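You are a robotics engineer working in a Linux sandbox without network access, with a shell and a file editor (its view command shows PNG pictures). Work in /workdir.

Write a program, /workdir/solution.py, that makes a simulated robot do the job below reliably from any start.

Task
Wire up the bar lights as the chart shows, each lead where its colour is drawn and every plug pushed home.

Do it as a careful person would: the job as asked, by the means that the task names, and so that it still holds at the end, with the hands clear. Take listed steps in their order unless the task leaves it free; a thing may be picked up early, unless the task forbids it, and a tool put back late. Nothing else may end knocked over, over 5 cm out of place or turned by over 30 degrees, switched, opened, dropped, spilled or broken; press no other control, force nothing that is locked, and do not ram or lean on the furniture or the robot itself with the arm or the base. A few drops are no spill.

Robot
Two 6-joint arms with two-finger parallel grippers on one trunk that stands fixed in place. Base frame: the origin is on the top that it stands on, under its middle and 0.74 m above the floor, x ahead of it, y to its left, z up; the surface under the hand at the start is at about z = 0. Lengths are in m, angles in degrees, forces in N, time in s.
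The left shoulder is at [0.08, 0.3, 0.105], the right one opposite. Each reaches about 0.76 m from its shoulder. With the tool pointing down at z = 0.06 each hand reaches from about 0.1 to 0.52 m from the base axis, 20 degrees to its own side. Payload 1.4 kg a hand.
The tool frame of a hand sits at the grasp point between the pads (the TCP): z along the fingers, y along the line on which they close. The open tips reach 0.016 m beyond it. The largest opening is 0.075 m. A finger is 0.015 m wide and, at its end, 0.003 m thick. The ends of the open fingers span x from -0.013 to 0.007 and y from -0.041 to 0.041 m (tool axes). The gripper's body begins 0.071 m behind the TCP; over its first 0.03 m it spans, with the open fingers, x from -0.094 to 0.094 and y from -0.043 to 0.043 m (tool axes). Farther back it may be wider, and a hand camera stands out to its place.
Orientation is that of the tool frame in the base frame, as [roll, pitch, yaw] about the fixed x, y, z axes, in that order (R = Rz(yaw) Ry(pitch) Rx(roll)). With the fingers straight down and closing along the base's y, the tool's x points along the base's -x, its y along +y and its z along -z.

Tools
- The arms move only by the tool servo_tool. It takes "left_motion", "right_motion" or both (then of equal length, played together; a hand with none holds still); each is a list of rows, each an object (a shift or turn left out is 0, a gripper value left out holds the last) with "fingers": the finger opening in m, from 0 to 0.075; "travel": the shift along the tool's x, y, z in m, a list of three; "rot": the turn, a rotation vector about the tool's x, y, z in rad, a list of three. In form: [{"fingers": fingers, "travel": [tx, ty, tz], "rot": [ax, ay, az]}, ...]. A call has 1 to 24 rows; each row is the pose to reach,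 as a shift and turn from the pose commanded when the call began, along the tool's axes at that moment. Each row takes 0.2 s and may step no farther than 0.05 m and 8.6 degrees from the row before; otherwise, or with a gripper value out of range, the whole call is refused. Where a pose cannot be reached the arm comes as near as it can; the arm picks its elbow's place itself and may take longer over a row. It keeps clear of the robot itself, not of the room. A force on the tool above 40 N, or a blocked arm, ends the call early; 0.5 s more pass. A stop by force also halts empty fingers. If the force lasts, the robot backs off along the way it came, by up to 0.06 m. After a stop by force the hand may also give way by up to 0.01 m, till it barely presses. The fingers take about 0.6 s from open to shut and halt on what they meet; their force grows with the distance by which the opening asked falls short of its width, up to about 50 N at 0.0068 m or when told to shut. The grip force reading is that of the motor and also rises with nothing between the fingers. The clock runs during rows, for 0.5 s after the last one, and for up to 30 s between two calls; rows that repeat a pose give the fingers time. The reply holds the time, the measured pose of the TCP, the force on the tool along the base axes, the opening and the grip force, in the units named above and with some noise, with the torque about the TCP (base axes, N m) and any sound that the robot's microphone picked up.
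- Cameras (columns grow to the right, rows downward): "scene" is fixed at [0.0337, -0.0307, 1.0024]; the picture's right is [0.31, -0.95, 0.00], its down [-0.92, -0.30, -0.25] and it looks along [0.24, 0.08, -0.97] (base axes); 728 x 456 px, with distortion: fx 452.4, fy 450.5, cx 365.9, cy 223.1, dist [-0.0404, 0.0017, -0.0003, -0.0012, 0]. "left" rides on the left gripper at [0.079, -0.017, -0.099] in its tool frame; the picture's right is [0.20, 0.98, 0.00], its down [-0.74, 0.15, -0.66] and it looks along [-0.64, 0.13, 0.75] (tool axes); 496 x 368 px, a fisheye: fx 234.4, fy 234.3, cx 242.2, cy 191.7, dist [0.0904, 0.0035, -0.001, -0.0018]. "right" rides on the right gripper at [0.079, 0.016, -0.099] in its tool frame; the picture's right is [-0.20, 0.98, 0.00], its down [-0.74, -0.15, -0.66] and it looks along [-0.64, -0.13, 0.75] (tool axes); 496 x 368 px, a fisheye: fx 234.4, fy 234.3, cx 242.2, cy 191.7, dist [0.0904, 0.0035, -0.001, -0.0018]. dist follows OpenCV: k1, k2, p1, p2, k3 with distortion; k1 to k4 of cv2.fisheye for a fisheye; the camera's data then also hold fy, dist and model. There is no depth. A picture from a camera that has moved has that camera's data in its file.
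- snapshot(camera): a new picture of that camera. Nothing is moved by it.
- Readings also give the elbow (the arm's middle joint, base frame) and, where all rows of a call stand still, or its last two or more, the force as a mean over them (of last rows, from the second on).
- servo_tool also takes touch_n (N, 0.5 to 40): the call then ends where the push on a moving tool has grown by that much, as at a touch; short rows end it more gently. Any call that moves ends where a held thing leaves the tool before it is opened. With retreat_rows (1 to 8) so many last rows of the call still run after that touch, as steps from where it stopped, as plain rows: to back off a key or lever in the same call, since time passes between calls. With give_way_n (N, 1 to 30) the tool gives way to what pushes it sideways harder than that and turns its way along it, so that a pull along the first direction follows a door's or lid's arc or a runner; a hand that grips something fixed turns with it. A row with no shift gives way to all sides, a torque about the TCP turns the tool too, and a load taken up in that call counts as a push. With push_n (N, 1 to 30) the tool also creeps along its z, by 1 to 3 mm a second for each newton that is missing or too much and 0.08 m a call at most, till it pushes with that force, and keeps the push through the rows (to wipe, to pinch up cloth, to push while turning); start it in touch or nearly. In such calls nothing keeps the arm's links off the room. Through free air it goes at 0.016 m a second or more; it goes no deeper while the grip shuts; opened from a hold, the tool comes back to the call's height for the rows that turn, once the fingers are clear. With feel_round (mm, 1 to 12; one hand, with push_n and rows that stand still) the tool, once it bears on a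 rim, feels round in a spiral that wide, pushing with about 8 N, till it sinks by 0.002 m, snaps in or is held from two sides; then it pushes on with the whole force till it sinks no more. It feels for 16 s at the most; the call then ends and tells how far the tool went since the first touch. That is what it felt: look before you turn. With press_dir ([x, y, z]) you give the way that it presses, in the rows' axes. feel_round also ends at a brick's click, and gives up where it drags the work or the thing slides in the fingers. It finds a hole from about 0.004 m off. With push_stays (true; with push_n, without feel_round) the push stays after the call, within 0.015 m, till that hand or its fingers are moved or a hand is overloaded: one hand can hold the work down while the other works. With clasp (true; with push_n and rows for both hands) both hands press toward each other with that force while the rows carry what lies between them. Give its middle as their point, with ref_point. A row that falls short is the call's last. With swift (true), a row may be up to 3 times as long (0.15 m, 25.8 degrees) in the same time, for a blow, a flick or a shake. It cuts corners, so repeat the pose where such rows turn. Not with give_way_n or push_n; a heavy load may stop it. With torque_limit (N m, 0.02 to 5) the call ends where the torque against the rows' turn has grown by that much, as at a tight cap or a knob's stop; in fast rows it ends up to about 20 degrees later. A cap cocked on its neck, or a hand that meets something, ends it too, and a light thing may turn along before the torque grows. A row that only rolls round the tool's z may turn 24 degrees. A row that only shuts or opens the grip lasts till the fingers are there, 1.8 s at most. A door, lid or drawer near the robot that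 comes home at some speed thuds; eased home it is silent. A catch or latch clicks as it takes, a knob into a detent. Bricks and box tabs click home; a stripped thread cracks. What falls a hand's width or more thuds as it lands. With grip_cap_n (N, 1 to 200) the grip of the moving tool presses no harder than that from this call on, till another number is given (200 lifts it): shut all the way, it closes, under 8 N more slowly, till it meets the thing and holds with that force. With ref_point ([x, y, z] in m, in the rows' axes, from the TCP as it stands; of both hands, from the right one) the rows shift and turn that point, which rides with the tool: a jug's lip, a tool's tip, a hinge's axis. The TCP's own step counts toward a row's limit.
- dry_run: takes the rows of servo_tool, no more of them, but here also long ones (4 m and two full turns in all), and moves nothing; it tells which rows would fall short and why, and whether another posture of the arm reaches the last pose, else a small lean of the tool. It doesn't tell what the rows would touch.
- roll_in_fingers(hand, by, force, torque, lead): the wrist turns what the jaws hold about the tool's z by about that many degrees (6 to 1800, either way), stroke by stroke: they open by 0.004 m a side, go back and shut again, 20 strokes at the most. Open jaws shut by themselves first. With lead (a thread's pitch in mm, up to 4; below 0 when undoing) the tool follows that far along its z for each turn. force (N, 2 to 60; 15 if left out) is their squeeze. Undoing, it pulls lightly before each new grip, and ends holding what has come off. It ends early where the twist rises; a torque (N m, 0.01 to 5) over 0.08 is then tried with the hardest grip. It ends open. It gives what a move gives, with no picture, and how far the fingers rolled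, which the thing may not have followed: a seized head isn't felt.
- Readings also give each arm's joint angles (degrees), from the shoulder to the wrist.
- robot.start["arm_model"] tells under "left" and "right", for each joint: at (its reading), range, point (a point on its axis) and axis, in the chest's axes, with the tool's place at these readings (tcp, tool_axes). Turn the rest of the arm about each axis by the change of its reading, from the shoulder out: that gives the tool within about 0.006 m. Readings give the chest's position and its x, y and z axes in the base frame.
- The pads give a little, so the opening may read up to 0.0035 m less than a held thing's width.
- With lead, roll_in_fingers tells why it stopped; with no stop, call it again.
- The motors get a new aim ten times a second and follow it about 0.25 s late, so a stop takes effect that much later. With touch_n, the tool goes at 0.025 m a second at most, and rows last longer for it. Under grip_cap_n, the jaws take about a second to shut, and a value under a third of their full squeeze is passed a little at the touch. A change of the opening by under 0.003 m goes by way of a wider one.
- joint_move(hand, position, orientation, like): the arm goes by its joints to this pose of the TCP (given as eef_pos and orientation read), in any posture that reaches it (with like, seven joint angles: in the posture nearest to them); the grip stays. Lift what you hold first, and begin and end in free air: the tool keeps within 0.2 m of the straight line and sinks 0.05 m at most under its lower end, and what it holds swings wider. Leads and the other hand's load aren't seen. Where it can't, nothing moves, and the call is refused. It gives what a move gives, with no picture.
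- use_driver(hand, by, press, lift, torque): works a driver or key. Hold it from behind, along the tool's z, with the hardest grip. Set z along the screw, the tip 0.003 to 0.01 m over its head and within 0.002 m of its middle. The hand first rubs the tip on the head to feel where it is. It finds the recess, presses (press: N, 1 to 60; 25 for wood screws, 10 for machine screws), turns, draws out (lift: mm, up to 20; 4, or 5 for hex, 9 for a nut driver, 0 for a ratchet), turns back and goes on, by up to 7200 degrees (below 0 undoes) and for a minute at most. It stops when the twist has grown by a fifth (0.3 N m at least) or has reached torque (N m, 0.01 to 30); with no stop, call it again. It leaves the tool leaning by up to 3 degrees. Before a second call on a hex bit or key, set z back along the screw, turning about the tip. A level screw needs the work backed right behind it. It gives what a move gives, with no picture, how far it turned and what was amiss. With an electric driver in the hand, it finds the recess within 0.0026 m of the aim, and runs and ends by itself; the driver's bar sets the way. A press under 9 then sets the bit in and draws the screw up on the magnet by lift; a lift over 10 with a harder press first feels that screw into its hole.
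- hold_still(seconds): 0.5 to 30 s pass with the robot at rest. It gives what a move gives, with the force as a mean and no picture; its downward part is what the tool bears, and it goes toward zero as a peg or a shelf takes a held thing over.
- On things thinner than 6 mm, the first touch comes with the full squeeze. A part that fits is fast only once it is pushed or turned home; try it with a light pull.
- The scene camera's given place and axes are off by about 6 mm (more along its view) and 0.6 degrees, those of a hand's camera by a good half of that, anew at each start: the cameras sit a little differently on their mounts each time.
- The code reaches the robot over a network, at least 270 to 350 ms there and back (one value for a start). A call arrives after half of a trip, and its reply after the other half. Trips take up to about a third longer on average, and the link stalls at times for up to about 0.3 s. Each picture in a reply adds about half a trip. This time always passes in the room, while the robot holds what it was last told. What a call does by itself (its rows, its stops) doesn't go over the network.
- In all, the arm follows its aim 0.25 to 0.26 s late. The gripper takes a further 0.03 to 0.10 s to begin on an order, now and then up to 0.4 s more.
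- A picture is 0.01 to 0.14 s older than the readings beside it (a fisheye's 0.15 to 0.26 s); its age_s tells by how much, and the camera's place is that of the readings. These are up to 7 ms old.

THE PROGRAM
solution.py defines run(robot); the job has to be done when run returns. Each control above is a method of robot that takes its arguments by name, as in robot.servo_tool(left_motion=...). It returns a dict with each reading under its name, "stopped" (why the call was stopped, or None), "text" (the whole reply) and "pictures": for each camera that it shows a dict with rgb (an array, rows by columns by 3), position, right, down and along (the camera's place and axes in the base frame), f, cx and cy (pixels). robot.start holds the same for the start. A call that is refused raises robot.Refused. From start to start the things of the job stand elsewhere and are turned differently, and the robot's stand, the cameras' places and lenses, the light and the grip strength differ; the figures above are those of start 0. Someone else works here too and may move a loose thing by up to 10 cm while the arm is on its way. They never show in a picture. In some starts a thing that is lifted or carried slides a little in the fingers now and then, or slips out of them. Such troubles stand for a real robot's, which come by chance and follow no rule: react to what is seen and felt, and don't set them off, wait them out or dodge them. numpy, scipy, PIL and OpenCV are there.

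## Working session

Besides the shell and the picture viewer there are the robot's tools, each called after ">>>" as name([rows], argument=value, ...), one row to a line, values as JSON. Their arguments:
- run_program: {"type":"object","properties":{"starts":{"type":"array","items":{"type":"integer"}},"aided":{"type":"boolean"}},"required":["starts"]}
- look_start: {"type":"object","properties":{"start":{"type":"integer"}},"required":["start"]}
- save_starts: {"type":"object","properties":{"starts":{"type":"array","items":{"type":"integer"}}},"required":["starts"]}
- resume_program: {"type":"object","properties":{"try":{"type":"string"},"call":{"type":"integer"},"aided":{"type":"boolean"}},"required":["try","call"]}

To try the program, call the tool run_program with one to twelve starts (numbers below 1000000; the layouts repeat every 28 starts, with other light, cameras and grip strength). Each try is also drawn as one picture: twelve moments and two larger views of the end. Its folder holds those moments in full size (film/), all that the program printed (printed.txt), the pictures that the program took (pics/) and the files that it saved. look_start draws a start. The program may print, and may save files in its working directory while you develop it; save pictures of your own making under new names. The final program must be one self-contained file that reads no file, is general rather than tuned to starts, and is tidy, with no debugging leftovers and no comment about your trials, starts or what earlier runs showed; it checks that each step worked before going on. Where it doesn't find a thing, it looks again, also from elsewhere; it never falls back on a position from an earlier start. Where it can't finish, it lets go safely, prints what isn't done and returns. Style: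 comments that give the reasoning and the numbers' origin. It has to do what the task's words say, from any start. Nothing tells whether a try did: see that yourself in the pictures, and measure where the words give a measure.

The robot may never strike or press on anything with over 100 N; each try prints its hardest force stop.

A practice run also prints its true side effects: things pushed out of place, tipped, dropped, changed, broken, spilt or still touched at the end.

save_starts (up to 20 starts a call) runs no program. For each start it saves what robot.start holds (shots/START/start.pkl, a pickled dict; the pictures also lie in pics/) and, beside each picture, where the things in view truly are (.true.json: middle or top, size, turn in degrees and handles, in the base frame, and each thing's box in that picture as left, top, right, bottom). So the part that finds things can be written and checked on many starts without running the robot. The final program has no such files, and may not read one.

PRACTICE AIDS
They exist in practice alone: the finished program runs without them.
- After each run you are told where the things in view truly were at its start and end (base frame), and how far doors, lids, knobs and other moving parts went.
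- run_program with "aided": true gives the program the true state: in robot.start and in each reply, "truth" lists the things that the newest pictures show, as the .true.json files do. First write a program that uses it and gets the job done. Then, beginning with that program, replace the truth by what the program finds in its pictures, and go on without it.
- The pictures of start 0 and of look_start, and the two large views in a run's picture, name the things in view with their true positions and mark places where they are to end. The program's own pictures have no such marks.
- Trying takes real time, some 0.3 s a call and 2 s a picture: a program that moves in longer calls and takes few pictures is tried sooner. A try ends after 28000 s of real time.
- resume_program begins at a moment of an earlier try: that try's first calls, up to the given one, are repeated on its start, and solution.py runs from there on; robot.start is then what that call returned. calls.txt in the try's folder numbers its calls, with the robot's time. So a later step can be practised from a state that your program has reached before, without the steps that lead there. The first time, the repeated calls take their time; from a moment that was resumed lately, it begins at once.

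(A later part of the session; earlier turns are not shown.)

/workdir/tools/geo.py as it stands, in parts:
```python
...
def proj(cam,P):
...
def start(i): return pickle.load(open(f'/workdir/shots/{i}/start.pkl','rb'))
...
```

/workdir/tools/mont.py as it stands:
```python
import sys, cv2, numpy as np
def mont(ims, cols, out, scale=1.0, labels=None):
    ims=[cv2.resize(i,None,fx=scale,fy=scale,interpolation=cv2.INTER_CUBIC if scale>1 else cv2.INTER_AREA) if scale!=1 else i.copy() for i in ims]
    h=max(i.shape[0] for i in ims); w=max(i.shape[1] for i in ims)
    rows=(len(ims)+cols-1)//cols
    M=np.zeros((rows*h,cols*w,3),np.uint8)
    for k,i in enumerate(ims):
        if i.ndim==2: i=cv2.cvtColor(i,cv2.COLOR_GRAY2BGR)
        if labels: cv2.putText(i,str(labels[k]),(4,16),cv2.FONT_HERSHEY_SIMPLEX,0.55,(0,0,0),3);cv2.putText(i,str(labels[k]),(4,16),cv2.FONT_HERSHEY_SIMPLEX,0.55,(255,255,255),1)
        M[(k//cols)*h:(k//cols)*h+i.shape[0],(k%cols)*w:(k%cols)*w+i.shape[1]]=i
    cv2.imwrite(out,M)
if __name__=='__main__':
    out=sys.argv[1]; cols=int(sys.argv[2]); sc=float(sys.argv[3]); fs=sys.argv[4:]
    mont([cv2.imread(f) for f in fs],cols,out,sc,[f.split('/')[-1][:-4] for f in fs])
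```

```bash
cd /workdir; ls -R runs/004_start0 | head -50; cat runs/004_start0/calls.txt; cut -c1-420 runs/004_start0/printed.txt | grep -v chest | head -150
```

```text
runs/004_start0:
calls.txt
film
film.png
pics
printed.txt
solution.py

runs/004_start0/film:
00_0s.png
01_0s.png
02_5s.png
03_5s.png
04_5s.png
05_5s.png
06_9s.png
07_9s.png
08_9s.png
09_9s.png
10_9s.png
11_9s.png

runs/004_start0/pics:
000_left.json
000_left.png
000_right.json
000_right.png
000_scene.json
000_scene.png
004_left.json
004_left.png
008_left.json
008_left.png
010_right.json
010_right.png
011_scene.json
011_scene.png
1 1.0 s servo_tool
2 2.4 s servo_tool
3 4.3 s hold_still
4 4.6 s snapshot
5 5.1 s dry_run
6 6.4 s joint_move
7 6.7 s snapshot
8 8.2 s joint_move
9 8.5 s snapshot
10 9.1 s snapshot
/workdir/runs/004_start0 3.13.15 (main, Aug  5 2026, 12:25:43) [GCC 15.3.0] ['Refused', 'start']
True
===== up real 0.64
t: 1.0
left_eef_pos: [0.3942, 0.2957, 0.1452]
left_orientation: [-179.7, -1.8, 179.8]
left_force: [4.0, 0.2, 1.8]
left_moment: [0.01, 0.06, 0.08]
left_finger_gap: 0.0749
left_grip_force: 0.0
left_joint angles: [0.5, 26.3, 0.0, 67.7, 87.7, 89.7, 0.4]
left_elbow: [0.1959, 0.3003, 0.3403]
left hand out of reach, approached as far as the arm can: row 1 (row 1: joint 4 at its end (1 is at the shoulder); short by 0.006 m and 0.0 degrees)
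right_eef_pos: [0.3985, -0.2966, 0.1268]
right_orientation: [179.7, -1.4, 180.0]
right_force: [0.0, -0.4, 0.3]
right_moment: [-0.01, 0.0, 0.02]
right_finger_gap: 0.075
right_grip_force: 0.1
right_joint angles: [0.4, 26.3, 0.0, 71.8, 83.2, 89.7, 0.4]
right_elbow: [0.1962, -0.2967, 0.3409]
left joints allow a turn about the tool's z of: [120.0, -120.0]
['stopped', 'text', 't', 'left_eef_pos', 'left_orientation', 'left_force', 'left_moment', 'left_finger_gap', 'left_grip_force', 'left_joint angles', 'left_elbow', 'left hand out of reach, approached as far as the arm can', 'right_eef_pos', 'right_orientation', 'right_force', 'right_moment', 'right_finger_gap', 'right_grip_force', 'right_joint angles', 'right_elbow', "left joints allow a turn about the tool's z of", '
===== back real 0.75
t: 2.4
left_eef_pos: [0.2791, 0.2964, 0.1483]
left_orientation: [-179.7, -1.6, 180.0]
left_force: [4.1, -0.8, 2.7]
left_moment: [-0.06, 0.02, -0.02]
left_finger_gap: 0.0749
left_grip_force: 0.0
left_joint angles: [0.6, -0.4, 0.0, 100.0, 82.0, 89.7, 0.6]
left_elbow: [0.0764, 0.3015, 0.3679]
right_eef_pos: [0.3091, -0.2963, 0.1724]
right_orientation: [179.7, -1.1, -180.0]
right_force: [1.9, 0.8, 0.7]
right_moment: [-0.03, -0.02, -0.01]
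right_finger_gap: 0.075
right_grip_force: 0.1
right_joint angles: [0.5, 6.5, 0.0, 87.1, 87.5, 89.7, 0.5]
right_elbow: [0.109, -0.3016, 0.3688]
right hand out of reach, approached as far as the arm can: row 3 (row 3: joint 4 at its end (1 is at the shoulder); short by 0.033 m and 0.0 degrees)
left joints allow a turn about the tool's z of: [120.0, -120.0]
right joints allow a turn about the tool's z of: [120.0, -120.0]
['stopped', 'text', 't', 'left_eef_pos', 'left_orientation', 'left_force', 'left_moment', 'left_finger_gap', 'left_grip_force', 'left_joint angles', 'left_elbow', 'right_eef_pos', 'right_orientation', 'right_force', 'right_moment', 'right_finger_gap', 'right_grip_force', 'right_joint angles', 'right_elbow', 'right hand out of reach, approached as far as the arm can', "left joints allow a turn about the tool's z of", 
===== hold real 0.8
t: 4.3
left_eef_pos: [0.2788, 0.2966, 0.1484]
left_orientation: [-179.7, -1.7, 180.0]
left_force: [1.7, -0.6, 1.5]
left_mean force: [1.5, -0.21, 0.95]
left_moment: [-0.02, -0.03, -0.01]
left_finger_gap: 0.0749
left_grip_force: 0.1
left_joint angles: [0.6, -0.3, 0.0, 100.0, 82.1, 89.7, 0.6]
left_elbow: [0.0764, 0.3015, 0.3679]
right_eef_pos: [0.309, -0.2963, 0.1724]
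right_orientation: [179.7, -1.2, -180.0]
right_force: [1.5, 0.8, 0.3]
right_mean force: [1.24, 0.16, 0.45]
right_moment: [0.03, 0.01, -0.01]
right_finger_gap: 0.075
right_grip_force: 0.0
right_joint angles: [0.5, 6.5, 0.0, 87.1, 87.5, 89.7, 0.5]
right_elbow: [0.109, -0.3016, 0.3688]
===== snap real 1.01
taken
['stopped', 'text', 'taken', 'truth', 'pictures'] ['left']
===== dry real 0.29
left hand would fall short: row 1 (row 1: joint 4 at its end (1 is at the shoulder); short by 0.188 m and 0.0 degrees; no clear posture reaches the last pose from here)
['stopped', 'text', 'left hand would fall short', 'truth', 'pictures'] []
===== jm real 0.96
t: 6.4
left_eef_pos: [0.2991, 0.15, 0.1205]
left_orientation: [-179.7, -0.2, 180.0]
left_force: [-3.0, 2.8, -1.9]
left_moment: [-0.04, -0.04, -0.06]
left_finger_gap: 0.0749
left_grip_force: 0.1
left_joint angles: [27.7, 10.6, 0.0, 94.1, 75.4, 89.7, 27.7]
left_elbow: [0.1199, 0.269, 0.3626]
right_eef_pos: [0.3086, -0.2964, 0.1725]
right_orientation: [179.7, -1.2, -180.0]
right_force: [1.3, 0.8, -0.5]
right_moment: [0.0, -0.02, 0.01]
right_finger_gap: 0.075
right_grip_force: 0.0
right_joint angles: [0.5, 6.5, 0.0, 87.1, 87.6, 89.7, 0.5]
right_elbow: [0.109, -0.3016, 0.3688]
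===== snap real 1.05
taken
['stopped', 'text', 'taken', 'truth', 'pictures'] ['left']
===== jm real 0.66
t: 8.2
left_eef_pos: [0.2989, 0.1498, 0.1206]
left_orientation: [-179.7, -0.2, 179.9]
left_force: [-0.9, 0.1, -0.4]
left_moment: [-0.04, 0.01, 0.01]
left_finger_gap: 0.0749
left_grip_force: 0.0
left_joint angles: [27.8, 10.5, 0.0, 94.1, 75.4, 89.6, 27.7]
left_elbow: [0.119, 0.266, 0.3651]
right_eef_pos: [0.3002, -0.1491, 0.1223]
right_orientation: [179.5, 0.1, -180.0]
right_force: [-3.8, -2.7, -1.4]
right_moment: [0.02, 0.0, 0.1]
right_finger_gap: 0.075
right_grip_force: 0.0
right_joint angles: [27.8, 10.5, 0.0, 93.7, 75.5, 89.6, 27.8]
right_elbow: [0.1217, -0.2687, 0.3671]
===== snap real 0.94
taken
['stopped', 'text', 'taken', 'truth', 'pictures'] ['right']
===== snap real 0.89
taken
['stopped', 'text', 'taken', 'truth', 'pictures'] ['scene']
[{'name': 'red lead', 'centre': [0.38, -0.183, 0.002], 'corners': [[0.367, -0.047, 0.006], [0.328, -0.07, 0.006], [0.387, -0.298, 0.002], [0.42, -0.288, 0.002]], 'top_z': 0.006}, {'name': 'red plug', 'centre': [0.317, -0.052, 0.007], 'size': [0.013, 0.013, 0.048], 'yaw': -176.0, 'tilt': 90, 'foot_top_z': [0.0, 0.013]}, {'name': 'red plug', 'centre': [0.356, -0.028, 0.007], 'size': [0.013, 0.013, 0.048], 'yaw': 95.0, 
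```

```bash
cd /workdir; python3 tools/mont.py v/a.png 2 1.8 runs/004_start0/pics/008_left.png runs/004_start0/pics/010_right.png runs/004_start0/pics/004_left.png runs/004_start0/pics/011_scene.png; python3 tools/mont.py v/a.png 2 1.8 runs/004_start0/pics/008_left.png runs/004_start0/pics/010_right.png; ls runs/004_start0/film; python3 -c "
import cv2; print(cv2.imread('runs/004_start0/film.png').shape, cv2.imread('runs/004_start0/film/11_9s.png').shape)"
```

```text
00_0s.png
01_0s.png
02_5s.png
03_5s.png
04_5s.png
05_5s.png
06_9s.png
07_9s.png
08_9s.png
09_9s.png
10_9s.png
11_9s.png
(1000, 1280, 3) (400, 640, 3)
```

View /workdir/v/a.png

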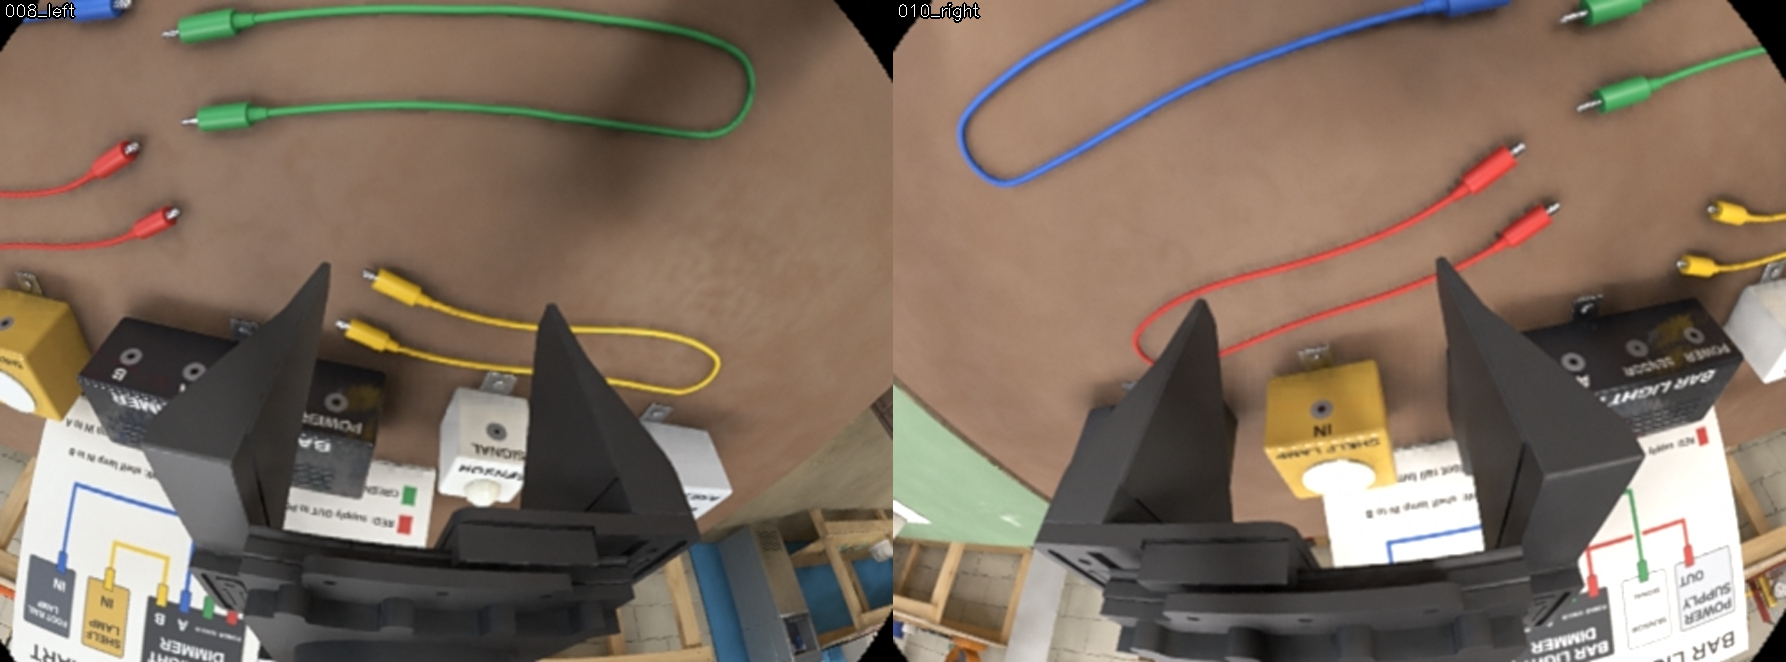

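View /workdir/runs/004_start0/film.png

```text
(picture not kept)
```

```bash
cd /workdir; cat > tools/kin.py <<'E'
import numpy as np
from scipy.spatial.transform import Rotation as Rot
def rv(v):
    v=np.asarray(v,float); a=np.linalg.norm(v)
    if a<1e-12: return np.eye(3)
    k=v/a; K=np.array([[0,-k[2],k[1]],[k[2],0,-k[0]],[-k[1],k[0],0]])
    return np.eye(3)+np.sin(a)*K+(1-np.cos(a))*K@K
def lg(R): return Rot.from_matrix(R).as_rotvec()
def rpy(o): return Rot.from_euler('xyz',o,degrees=True).as_matrix()
DOWN=np.diag([-1.,1,-1])
J=[0,1,3,4,5,6]
class Arm:
    def __init__(s,start,h):
        m=start['arm_model'][h]; c=np.array(start['chest position'])
        s.q0=np.radians(m['at'])[J]; s.lim=np.radians(m['range'])[J]
        s.pt=np.array(m['point'])[J]+c; s.ax=np.array(m['axis'])[J]; s.ax/=np.linalg.norm(s.ax,axis=1)[:,None]
        s.p=np.array(m['tcp'])+c; u,_,v=np.linalg.svd(np.array(m['tool_axes']).T); s.R=u@v
    def fk(s,q,jac=False):
        R=np.eye(3); t=np.zeros(3); A=[];P=[]
        for i in range(6):
            A.append(R@s.ax[i]); P.append(R@s.pt[i]+t)
            Ri=rv(s.ax[i]*(q[i]-s.q0[i])); t=t+R@(s.pt[i]-Ri@s.pt[i]); R=R@Ri
        p=R@s.p+t
        if not jac: return p,R@s.R
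        A=np.array(A);P=np.array(P)
        return p,R@s.R,np.vstack([np.cross(A,p-P).T,A.T]),P
    def ik(s,p,R,q=None,n=40):
        q=(s.q0 if q is None else q).copy()
        for _ in range(n):
            pp,RR,Jm,_=s.fk(q,True); e=np.r_[p-pp,0.2*lg(R@RR.T)]; Jm[3:]*=0.2
            if np.linalg.norm(e)<1e-4: break
            d=Jm.T@np.linalg.solve(Jm@Jm.T+1e-4*np.eye(6),e); d*=min(1,0.4/abs(d).max())
            q=np.clip(q+d,s.lim[:,0],s.lim[:,1])
        return q,np.linalg.norm(e)
def tool(yaw=0,pitch=0,roll=0):
    # yaw: heading of pin, pitch: fingers lean forward (tips ahead), roll about pin axis (+: tips toward +y)
    return rv([0,0,np.radians(yaw)])@rv([np.radians(roll),0,0])@rv([0,-np.radians(pitch),0])@DOWN
E
python3 - <<'E'
import sys; sys.path.insert(0,'tools')
from kin import *; from geo import *
s=start(0); A=Arm(s,'left'); B=Arm(s,'right')
print(A.fk(np.radians([27.8,10.5,94.1,75.4,89.6,27.7])), B.fk(np.radians([27.8,10.5,93.7,75.5,89.6,27.8]))[0])
np.set_printoptions(precision=0,suppress=True,linewidth=200)
for pitch in (0,15,30,45):
  for roll in (0,-15,-30,-45):
    out=[]
    for y in (0.45,0.3,0.1,0.05,0,-0.05,-0.1,-0.15,-0.2,-0.25,-0.3):
        q,e=A.ik(np.array([0.43,y,0.04]),tool(0,pitch,roll))
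        out.append(f'{y}:'+(f'{np.degrees(q[2]):.0f}' if e<1e-3 else '--'))
    print(pitch,roll,' '.join(out))
E
```

```text
(array([0.29883051, 0.1496803 , 0.12065623]), array([[-0.99999269,  0.00180065, -0.00337285],
       [ 0.00182111,  0.99997989, -0.00607451],
       [ 0.00336184, -0.00608061, -0.99997586]])) [ 0.29989816 -0.14899831  0.12219908]
0 0 0.45:70 0.3:80 0.1:61 0.05:46 0:-- -0.05:-- -0.1:-- -0.15:-- -0.2:-- -0.25:-- -0.3:--
0 -15 0.45:59 0.3:80 0.1:73 0.05:65 0:53 -0.05:28 -0.1:-- -0.15:-- -0.2:-- -0.25:-- -0.3:--
0 -30 0.45:-- 0.3:78 0.1:82 0.05:78 0:71 -0.05:60 -0.1:43 -0.15:-- -0.2:-- -0.25:-- -0.3:--
0 -45 0.45:-- 0.3:74 0.1:89 0.05:88 0:84 -0.05:77 -0.1:68 -0.15:54 -0.2:23 -0.25:-- -0.3:--
15 0 0.45:91 0.3:100 0.1:84 0.05:74 0:59 -0.05:35 -0.1:-- -0.15:-- -0.2:-- -0.25:-- -0.3:--
15 -15 0.45:83 0.3:100 0.1:94 0.05:87 0:78 -0.05:65 -0.1:46 -0.15:-- -0.2:-- -0.25:-- -0.3:--
15 -30 0.45:72 0.3:99 0.1:103 0.05:99 0:92 -0.05:84 -0.1:72 -0.15:56 -0.2:16 -0.25:-- -0.3:--
15 -45 0.45:59 0.3:96 0.1:111 0.05:109 0:104 -0.05:98 -0.1:89 -0.15:78 -0.2:63 -0.25:38 -0.3:--
30 0 0.45:110 0.3:119 0.1:103 0.05:93 0:82 -0.05:66 -0.1:43 -0.15:-- -0.2:-- -0.25:-- -0.3:--
30 -15 0.45:102 0.3:119 0.1:112 0.05:105 0:96 -0.05:85 -0.1:71 -0.15:50 -0.2:-- -0.25:-- -0.3:--
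30 -30 0.45:94 0.3:118 0.1:120 0.05:115 0:109 -0.05:100 -0.1:89 -0.15:76 -0.2:57 -0.25:-- -0.3:--
30 -45 0.45:85 0.3:117 0.1:128 0.05:125 0:119 -0.05:112 -0.1:104 -0.15:93 -0.2:79 -0.25:61 -0.3:27
45 0 0.45:126 0.3:136 0.1:119 0.05:110 0:99 -0.05:86 -0.1:69 -0.15:43 -0.2:-- -0.25:-- -0.3:--
45 -15 0.45:120 0.3:136 0.1:127 0.05:120 0:111 -0.05:100 -0.1:87 -0.15:71 -0.2:46 -0.25:-- -0.3:--
45 -30 0.45:114 0.3:136 0.1:134 0.05:129 0:121 -0.05:112 -0.1:102 -0.15:89 -0.2:72 -0.25:49 -0.3:--
45 -45 0.45:108 0.3:136 0.1:141 0.05:137 0:130 -0.05:123 -0.1:113 -0.15:102 -0.2:88 -0.25:72 -0.3:47
```

```bash
cd /workdir; cat > tools/dev.py <<'E'
import numpy as np, pickle, time
from kin import *
class Dev:
    def __init__(s,robot):
        s.r=robot; s.last=robot.start; s.log=[]; s.arm={h:Arm(robot.start,h) for h in ('left','right')} if 'arm_model' in robot.start else None
    def pose(s,h): return np.array(s.last[h+'_eef_pos']),rpy(s.last[h+'_orientation'])
    def rows(s,h,p,R,step=0.04,ang=7.5,f=None,n=None):
        p0,R0=s.pose(h); d=R0.T@(np.array(p)-p0); w=lg(R0.T@R)
        n=n or int(max(1,np.ceil(np.linalg.norm(d)/step),np.ceil(np.degrees(np.linalg.norm(w))/ang)))
        out=[{'travel':list(d*(i+1)/n),'rot':list(w*(i+1)/n)} for i in range(n)]
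        if f is not None:
            for o in out: o['fingers']=f
        return out
    def call(s,h,rows,**k):
        r=s.r.servo_tool(**{h+'_motion':rows},**k); s.last=r
        ex=[f'{a}: {b}' for a,b in r.items() if a not in('text','truth','pictures','t') and b is not None and not a.startswith(('left_','right_','chest')) and 'allow a turn' not in a]
        if ex: print('   !',ex)
        return r
    def go(s,h,p,R,step=0.04,f=None,**k):
        return s.call(h,s.rows(h,p,R,step,f=f),**k)
    def show(s,h,tag=''):
        r=s.last; print(tag,h,'t',r['t'],r[h+'_eef_pos'],r[h+'_orientation'],'F',r[h+'_force'],'gap',r[h+'_finger_gap'],r[h+'_grip_force'],r[h+'_joint angles'])
    def snap(s,c,tag=''):
        r=s.r.snapshot(camera=c); p=r['pictures'][c]
        s.log.append(dict(cam=c,pic=p,tag=tag,read={k:v for k,v in s.last.items() if k not in('pictures','text')},truth=r.get('truth')))
        return p
    def save(s): pickle.dump(dict(start={k:v for k,v in s.r.start.items()},log=s.log),open('log.pkl','wb'))
E
cat > solution.py <<'E'
import sys; sys.path.insert(0,'/workdir/tools')
from dev import *
def run(robot):
    D=Dev(robot)
    for h,sg in (('left',1),('right',-1)):
        D.go(h,[0.36,0.3*sg,0.16],tool(0,25))
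    for h,sg in (('left',1),('right',-1)):
        for (x,y,z,yaw,pi,ro) in [(0.33,0.3,0.16,0,35,0),(0.33,0.18,0.16,0,35,0),(0.33,0.05,0.16,0,35,0),(0.33,-0.05,0.16,-15,35,0),
              (0.30,0.05,0.14,-60,15,0),(0.30,0.15,0.13,-80,10,0),(0.30,0.15,0.13,0,0,0),(0.40,0.0,0.13,0,30,-15),(0.40,0.1,0.13,0,30,0),(0.40,0.2,0.13,0,30,0),(0.40,0.3,0.13,0,30,0),
              (0.38,0.3,0.06,0,30,0),(0.38,0.17,0.06,0,30,0),(0.38,0.07,0.06,0,30,0),(0.38,0.0,0.06,0,30,0),(0.38,-0.07,0.06,0,30,-20),(0.33,0.3,0.16,0,35,0)]:
            D.go(h,[x,y*sg,z],tool(yaw*sg,pi,ro*sg)); D.show(h); D.snap(h)
    D.snap('scene')
    # look at the other gripper from the side
    D.go('left',[0.3,0.12,0.10],tool(0,0),f=0.03)
    D.go('right',[0.28,-0.12,0.14],tool(90,35)); D.show('left'); D.show('right'); D.snap('right','side')
    D.go('right',[0.28,-0.02,0.14],tool(90,35)); D.show('right'); D.snap('right','side')
    D.snap('left','shut')
    D.save()
E
```

```text
(no output)
```

>>> run_program(starts=[0,1])

```text
start 0: the program ran to its end; ended at 86 s after 77 calls; force stops 0; side effects: none; picture: runs/005_start0/film.png
truly, at the start (base frame, m): red lead middle [0.38, -0.183, 0.002]; red plug middle [0.317, -0.052, 0.007], turned -176.0 degrees; red plug middle [0.356, -0.028, 0.007], turned 95.0 degrees; green lead middle [0.226, 0.167, 0.002]; green plug middle [0.238, 0.012, 0.007], turned -180.0 degrees; green plug middle [0.283, 0.022, 0.007], turned 18.0 degrees; yellow lead middle [0.393, 0.276, 0.002]; yellow plug middle [0.368, 0.132, 0.007], turned 150.0 degrees; yellow plug middle [0.413, 0.12, 0.007], turned 112.0 degrees; blue lead middle [0.221, -0.208, 0.002]; blue plug middle [0.184, -0.058, 0.007], turned 177.0 degrees; blue plug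 middle [0.23, -0.054, 0.007], turned 12.0 degrees; wiring chart middle [0.678, 0.002, 0.133], turned -89.0 degrees
truly, at the end (base frame, m): red lead middle [0.38, -0.183, 0.002]; red plug middle [0.317, -0.052, 0.007], turned -176.0 degrees; red plug middle [0.356, -0.028, 0.007], turned 95.0 degrees; green lead middle [0.226, 0.167, 0.002]; green plug middle [0.238, 0.012, 0.007], turned -180.0 degrees; green plug middle [0.283, 0.022, 0.007], turned 18.0 degrees; yellow lead middle [0.393, 0.276, 0.002]; yellow plug middle [0.368, 0.132, 0.007], turned 150.0 degrees; yellow plug middle [0.413, 0.12, 0.007], turned 112.0 degrees; blue lead middle [0.221, -0.208, 0.002]; blue plug middle [0.184, -0.058, 0.007], turned 177.0 degrees; blue plug middle [0.23, -0.054, 0.007], turned 12.0 degrees; wiring chart middle [0.678, 0.002, 0.133], turned -89.0 degrees
113.6, 50.3, 106.0, 24.8]
 right t 45.7 [0.3321, -0.052, 0.1621] [-179.9, 34.9, 179.9] F [-1.8, -3.6, -2.8] gap 0.075 0.1 [49.4, 5.5, 0.0, 92.9, 57.2, 115.9, 43.9]
 right t 47.7 [0.3325, 0.05, 0.1606] [-179.6, 35.2, -165.5] F [-4.4, -6.5, -4.2] gap 0.075 0.1 [57.5, 21.2, 0.0, 74.2, 57.6, 113.4, 37.4]
 right t 50.5 [0.2998, -0.0467, 0.1362] [179.9, 15.3, -119.6] F [-1.1, 0.8, -0.2] gap 0.075 0.1 [46.5, 12.4, 0.0, 87.5, 65.3, 86.2, -13.5]
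 right t 52.5 [0.3016, -0.1483, 0.1306] [-179.8, 9.5, -100.1] F [3.7, 2.6, 2.1] gap 0.075 0.1 [34.4, 3.2, 0.0, 99.0, 70.9, 83.4, -45.1]
 right t 56.1 [0.2958, -0.1519, 0.1309] [179.6, -0.2, -179.3] F [-3.2, -2.1, -1.8] gap 0.075 0.1 [27.8, 9.8, 0.0, 92.7, 77.5, 89.6, 27.0]
 right t 58.3 [0.3996, -0.0026, 0.1293] [162.9, 28.3, 171.2] F [-3.8, -3.9, -2.6] gap 0.075 0.0 [40.7, 17.5, 0.0, 87.1, 43.8, 98.8, 42.6]
 right t 60.2 [0.4022, -0.0972, 0.1302] [179.7, 30.6, 179.7] F [2.2, 1.9, 2.2] gap 0.075 0.1 [34.4, 11.6, 0.0, 92.5, 49.8, 106.6, 30.7]
 right t 62.1 [0.3996, -0.2024, 0.1294] [-179.4, 29.8, -179.9] F [5.2, 1.9, 2.3] gap 0.075 0.2 [18.6, 0.9, 0.0, 104.8, 46.0, 99.7, 16.2]
 right t 64.1 [0.398, -0.3007, 0.1292] [180.0, 29.9, 179.9] F [-0.2, 1.2, -1.1] gap 0.075 0.0 [-0.1, -3.4, 0.0, 109.2, 44.4, 90.0, 0.0]
 right t 65.7 [0.3829, -0.3013, 0.0625] [-179.9, 30.0, -180.0] F [1.5, -0.3, 2.2] gap 0.075 0.1 [-0.2, -4.3, 0.0, 125.5, 28.8, 89.9, -0.2]
 right t 67.8 [0.3789, -0.1669, 0.0599] [179.6, 30.1, -179.7] F [-1.1, 0.1, 0.0] gap 0.075 0.1 [25.8, 2.0, 0.0, 119.7, 30.5, 102.1, 22.4]
 right t 69.7 [0.379, -0.0702, 0.0607] [180.0, 30.2, -179.9] F [-4.8, -5.7, -1.6] gap 0.075 0.1 [40.0, 13.9, 0.0, 105.2, 36.8, 108.8, 35.9]
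 right t 71.5 [0.3803, -0.0005, 0.0607] [179.9, 30.2, 180.0] F [-4.2, -5.3, -1.0] gap 0.075 0.1 [47.5, 25.0, 0.0, 89.9, 43.6, 111.7, 43.3]
 right t 73.4 [0.3844, 0.0686, 0.0628] [157.1, 28.0, 168.7] F [1.0, 1.5, 1.1] gap 0.075 0.1 [48.2, 25.3, 0.0, 93.1, 27.3, 100.1, 50.6]
 right t 76.7 [0.3273, -0.298, 0.1553] [-179.5, 34.8, 179.9] F [0.2, 0.6, -1.9] gap 0.075 0.0 [1.0, -23.2, 0.0, 120.2, 48.3, 91.2, 0.9]
 left t 83.0 [0.2984, 0.119, 0.0989] [179.8, 0.4, 179.7] F [-1.0, 1.3, -1.7] gap 0.0294 0.0 [32.9, 13.9, 0.0, 94.9, 71.0, 90.4, 32.6]
 right t 83.0 [0.2789, -0.1214, 0.1408] [179.8, 35.0, -90.2] F [2.5, -1.2, 0.9] gap 0.075 0.0 [28.5, -10.0, 0.0, 112.1, 59.5, 59.6, -56.3]
 right t 84.9 [0.2763, -0.0183, 0.1403] [179.8, 35.2, -89.7] F [-0.1, -1.6, 0.3] gap 0.075 0.0 [45.6, 1.1, 0.0, 103.0, 49.4, 65.9, -39.0]

start 1: the program ran to its end; ended at 85 s after 77 calls; force stops 0; side effects: none; picture: runs/005_start1/film.png
truly, at the start (base frame, m): red lead middle [0.381, -0.338, 0.002]; red plug middle [0.395, -0.209, 0.007], turned 172.0 degrees; red plug middle [0.438, -0.194, 0.007], turned 37.0 degrees; green lead middle [0.34, 0.149, 0.002]; green plug middle [0.237, 0.031, 0.007], turned 139.0 degrees; green plug middle [0.274, 0.01, 0.007], turned -5.0 degrees; yellow lead middle [0.328, 0.079, 0.006]; yellow plug middle [0.278, -0.058, 0.007], turned -41.0 degrees; yellow plug middle [0.294, -0.074, 0.007], turned -16.0 degrees; blue lead middle [0.189, -0.283, 0.002]; blue plug middle [0.201, -0.13, 0.007], turned 159.0 degrees; blue plug middle [0.246, -0.14, 0.007], turned -6.0 degrees; wiring chart middle [0.675, -0.17, 0.133], turned -84.0 degrees
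truly, at the end (base frame, m): red lead middle [0.381, -0.338, 0.002]; red plug middle [0.395, -0.209, 0.007], turned 172.0 degrees; red plug middle [0.438, -0.194, 0.007], turned 37.0 degrees; green lead middle [0.34, 0.149, 0.002]; green plug middle [0.237, 0.031, 0.007], turned 139.0 degrees; green plug middle [0.274, 0.01, 0.007], turned -5.0 degrees; yellow lead middle [0.328, 0.079, 0.006]; yellow plug middle [0.278, -0.058, 0.007], turned -41.0 degrees; yellow plug middle [0.294, -0.074, 0.007], turned -16.0 degrees; blue lead middle [0.189, -0.283, 0.002]; blue plug middle [0.201, -0.13, 0.007], turned 159.0 degrees; blue plug middle [0.246, -0.14, 0.007], turned -6.0 degrees; wiring chart middle [0.675, -0.17, 0.133], turned -84.0 degrees
0, 114.1, 49.8, 106.3, 24.5]
 right t 45.3 [0.33, -0.0506, 0.1594] [179.8, 35.0, 179.8] F [-2.7, -4.9, -4.0] gap 0.075 0.0 [49.7, 5.3, 0.0, 93.8, 56.5, 115.9, 44.2]
 right t 47.2 [0.3336, 0.0492, 0.1631] [-179.9, 35.2, -165.6] F [-1.4, -2.5, -1.3] gap 0.075 0.0 [57.2, 21.1, 0.0, 73.9, 57.8, 113.1, 37.2]
 right t 49.9 [0.3001, -0.0464, 0.1384] [-179.8, 14.9, -119.7] F [2.8, 4.7, 2.3] gap 0.075 0.1 [46.6, 12.8, 0.0, 86.4, 66.1, 86.7, -13.2]
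 right t 51.8 [0.3002, -0.1512, 0.1316] [-179.8, 9.8, -99.9] F [4.1, 3.7, 1.8] gap 0.075 0.0 [34.1, 2.4, 0.0, 99.6, 71.0, 83.1, -45.6]
 right t 55.3 [0.2976, -0.1502, 0.1295] [179.6, -0.4, -179.3] F [-1.8, 0.2, -1.2] gap 0.075 0.0 [27.8, 10.4, 0.0, 92.2, 77.5, 89.4, 27.1]
 right t 57.6 [0.4012, -0.0043, 0.1306] [163.3, 28.7, 171.2] F [-3.5, -3.1, -0.6] gap 0.075 0.1 [40.6, 17.6, 0.0, 86.7, 44.1, 99.4, 42.5]
 right t 59.5 [0.402, -0.0956, 0.126] [179.5, 30.3, 179.8] F [4.8, 5.8, 2.5] gap 0.075 0.0 [34.4, 11.9, 0.0, 93.0, 49.1, 106.2, 30.7]
 right t 61.4 [0.4004, -0.2029, 0.1312] [-179.6, 29.9, 179.7] F [5.0, 3.2, 2.1] gap 0.075 0.1 [18.4, 0.9, 0.0, 104.3, 46.3, 99.6, 16.4]
 right t 63.3 [0.3989, -0.2984, 0.1325] [-179.8, 30.0, -179.9] F [1.0, 1.4, -1.8] gap 0.075 0.1 [0.4, -3.3, 0.0, 108.5, 44.9, 90.3, 0.3]
 right t 65.0 [0.3793, -0.3005, 0.0594] [179.9, 30.0, -179.8] F [4.9, 0.3, 1.6] gap 0.075 0.0 [-0.2, -4.9, 0.0, 126.8, 28.1, 89.7, -0.4]
 right t 67.3 [0.3798, -0.1692, 0.0602] [179.5, 30.0, -179.7] F [-2.6, -2.1, 0.2] gap 0.075 0.1 [25.1, 1.9, 0.0, 119.7, 30.5, 101.6, 21.8]
 right t 69.2 [0.3819, -0.0696, 0.0591] [180.0, 30.0, 179.9] F [-4.2, -5.4, -2.0] gap 0.075 0.0 [39.8, 14.8, 0.0, 104.5, 36.9, 108.7, 35.9]
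 right t 70.9 [0.3808, -0.002, 0.0596] [179.9, 30.0, 179.9] F [-3.4, -6.6, -0.4] gap 0.075 0.1 [47.2, 25.0, 0.0, 90.1, 43.4, 111.5, 43.2]
 right t 72.8 [0.3807, 0.0703, 0.0629] [157.7, 28.5, 168.8] F [-3.0, -3.5, -0.2] gap 0.075 0.0 [48.9, 25.2, 0.0, 93.1, 27.6, 101.2, 51.0]
 right t 76.1 [0.3294, -0.3007, 0.1536] [179.7, 34.3, 179.5] F [1.8, 2.0, 0.5] gap 0.075 0.2 [-0.2, -22.4, 0.0, 119.8, 48.2, 89.9, 0.2]
 left t 82.3 [0.2989, 0.1198, 0.1013] [-179.9, 0.6, 179.9] F [-0.7, 0.8, -0.5] gap 0.0295 0.1 [32.6, 13.6, 0.0, 94.7, 71.2, 90.3, 32.6]
 right t 82.3 [0.28, -0.1197, 0.1414] [-179.3, 34.8, -89.7] F [-3.1, -1.7, -3.0] gap 0.075 0.1 [29.1, -10.2, 0.0, 112.1, 59.0, 60.3, -55.9]
 right t 84.2 [0.2791, -0.021, 0.1409] [179.7, 35.1, -89.8] F [0.1, 2.3, 0.6] gap 0.075 0.1 [44.9, 1.4, 0.0, 102.4, 50.2, 65.7, -39.7]
```

```bash
cd /workdir; python3 - <<'E'
import sys; sys.path.insert(0,'tools')
from mont import *; import pickle
L=pickle.load(open('runs/005_start0/log.pkl','rb'))['log']
f=lambda i:L[i]['pic']['rgb'][::-1,::-1,::-1]
idx=[1,2,3,8,12,14,35,36,37]
mont([f(i) for i in idx],3,'v/a.png',1.2,idx)
E
```

```text
(no output)
```

View /workdir/v/a.png

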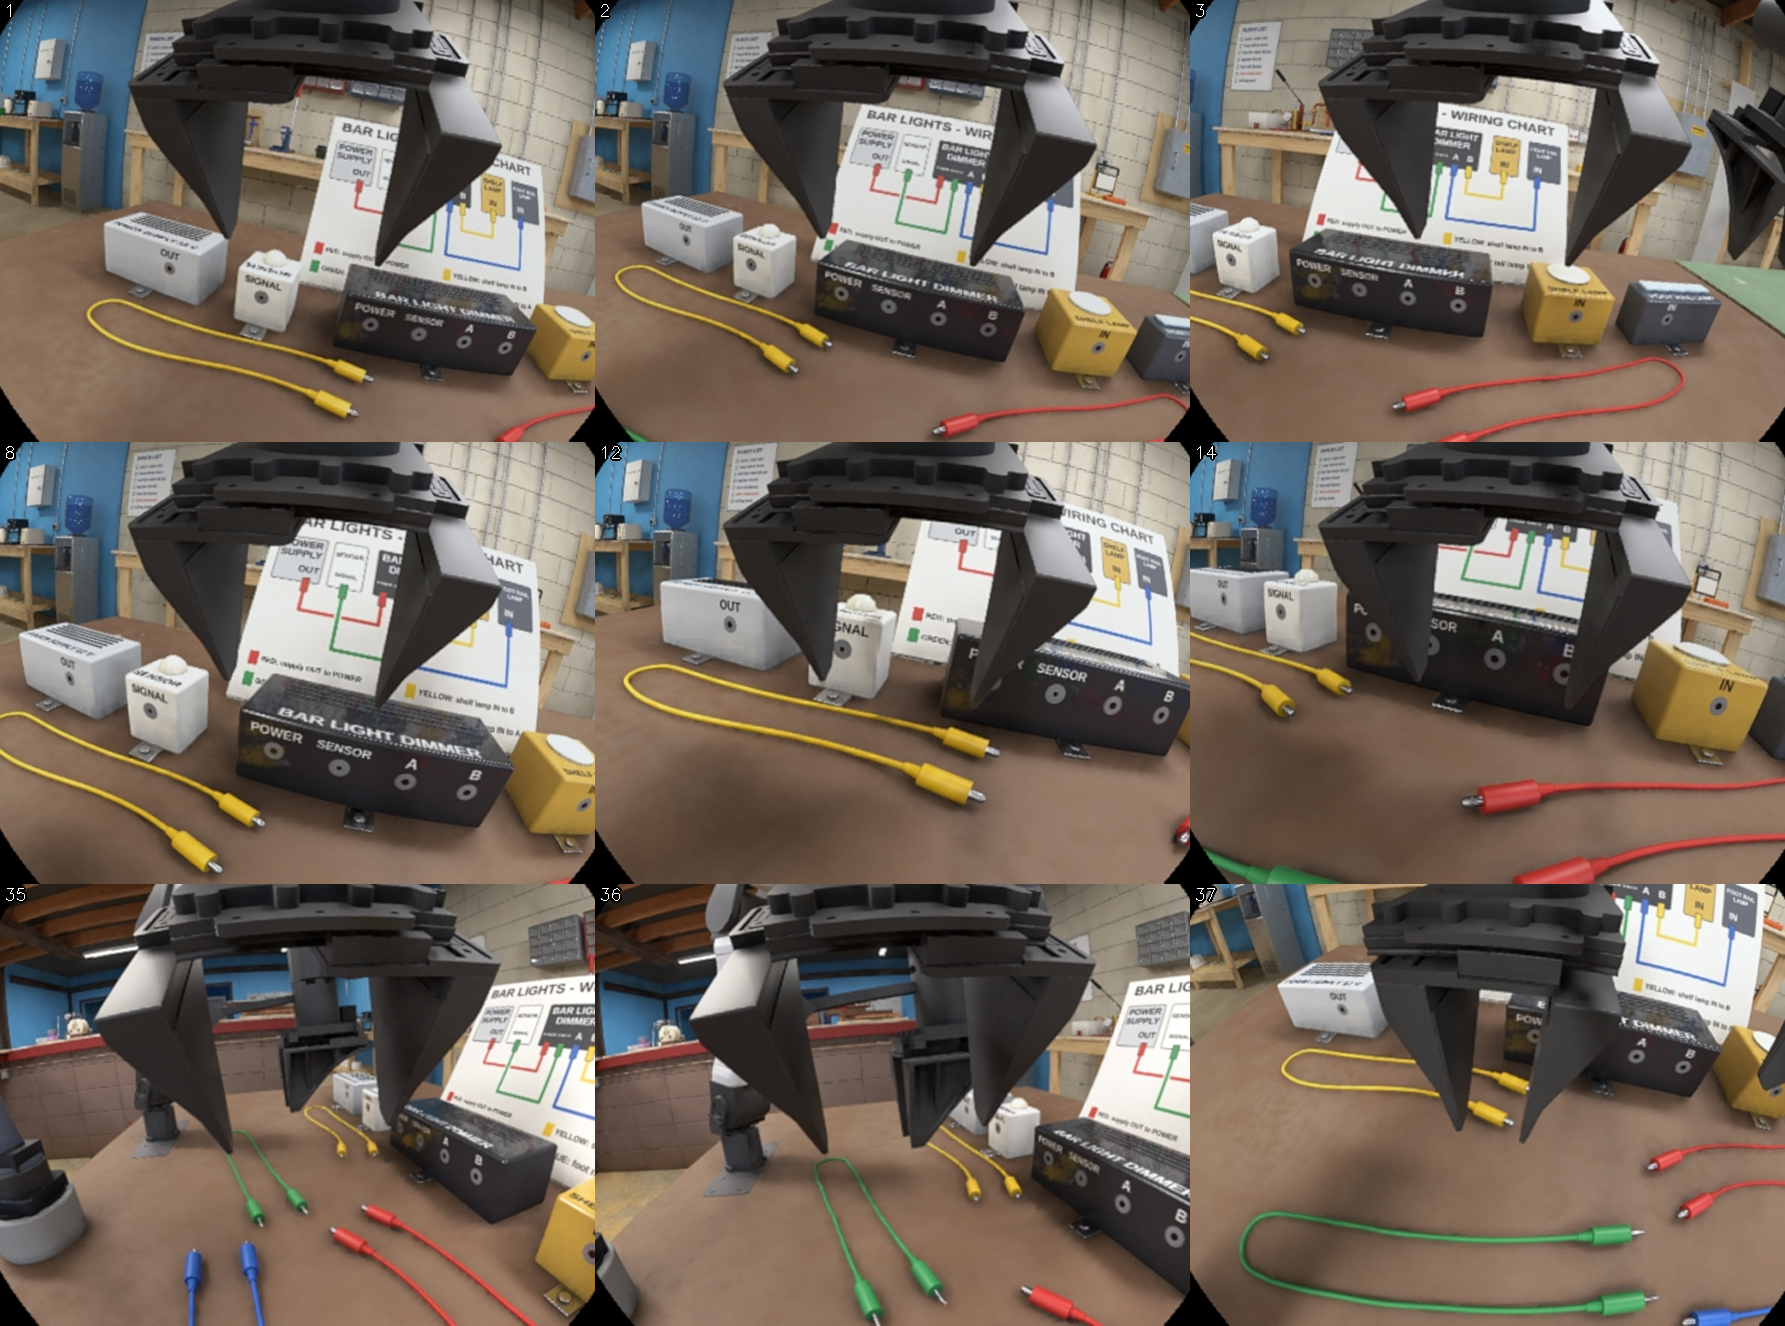

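```bash
cd /workdir; python3 - <<'E'
import sys; sys.path.insert(0,'tools')
from mont import *; from geo import *; from kin import *; import pickle
L=pickle.load(open('runs/005_start0/log.pkl','rb'))['log']
ims=[]
for i in (35,36):
    c=L[i]['pic']; r=L[i]['read']; p=np.array(r['left_eef_pos']); R=rpy(r['left_orientation'])
    res=0.0003
    xs=np.arange(0.12,-0.13,-res); zs=np.arange(-0.2,0.04,res)
    X,Z=np.meshgrid(xs,zs)
    P=p+np.stack([X,np.full_like(X,-0.02),Z],-1)@R.T
    uv=proj(c,P).astype(np.float32)
    im=cv2.remap(c['rgb'],uv[...,0],uv[...,1],cv2.INTER_CUBIC)[...,::-1]
    im=(255*(im/255.)**0.55).astype(np.uint8).copy()
    for g in np.arange(-0.12,0.121,0.02):
        u=int((0.12-g)/res); cv2.line(im,(u,0),(u,im.shape[0]),(0,255,0) if abs(g)<1e-6 else (0,160,160),1)
    for g in np.arange(-0.2,0.04,0.02):
        u=int((g+0.2)/res); cv2.line(im,(0,u),(im.shape[1],u),(0,255,0) if abs(g)<1e-6 else (0,160,160),1)
    ims.append(im)
mont(ims,2,'v/a.png',0.9)
E
```

```text
(no output)
```

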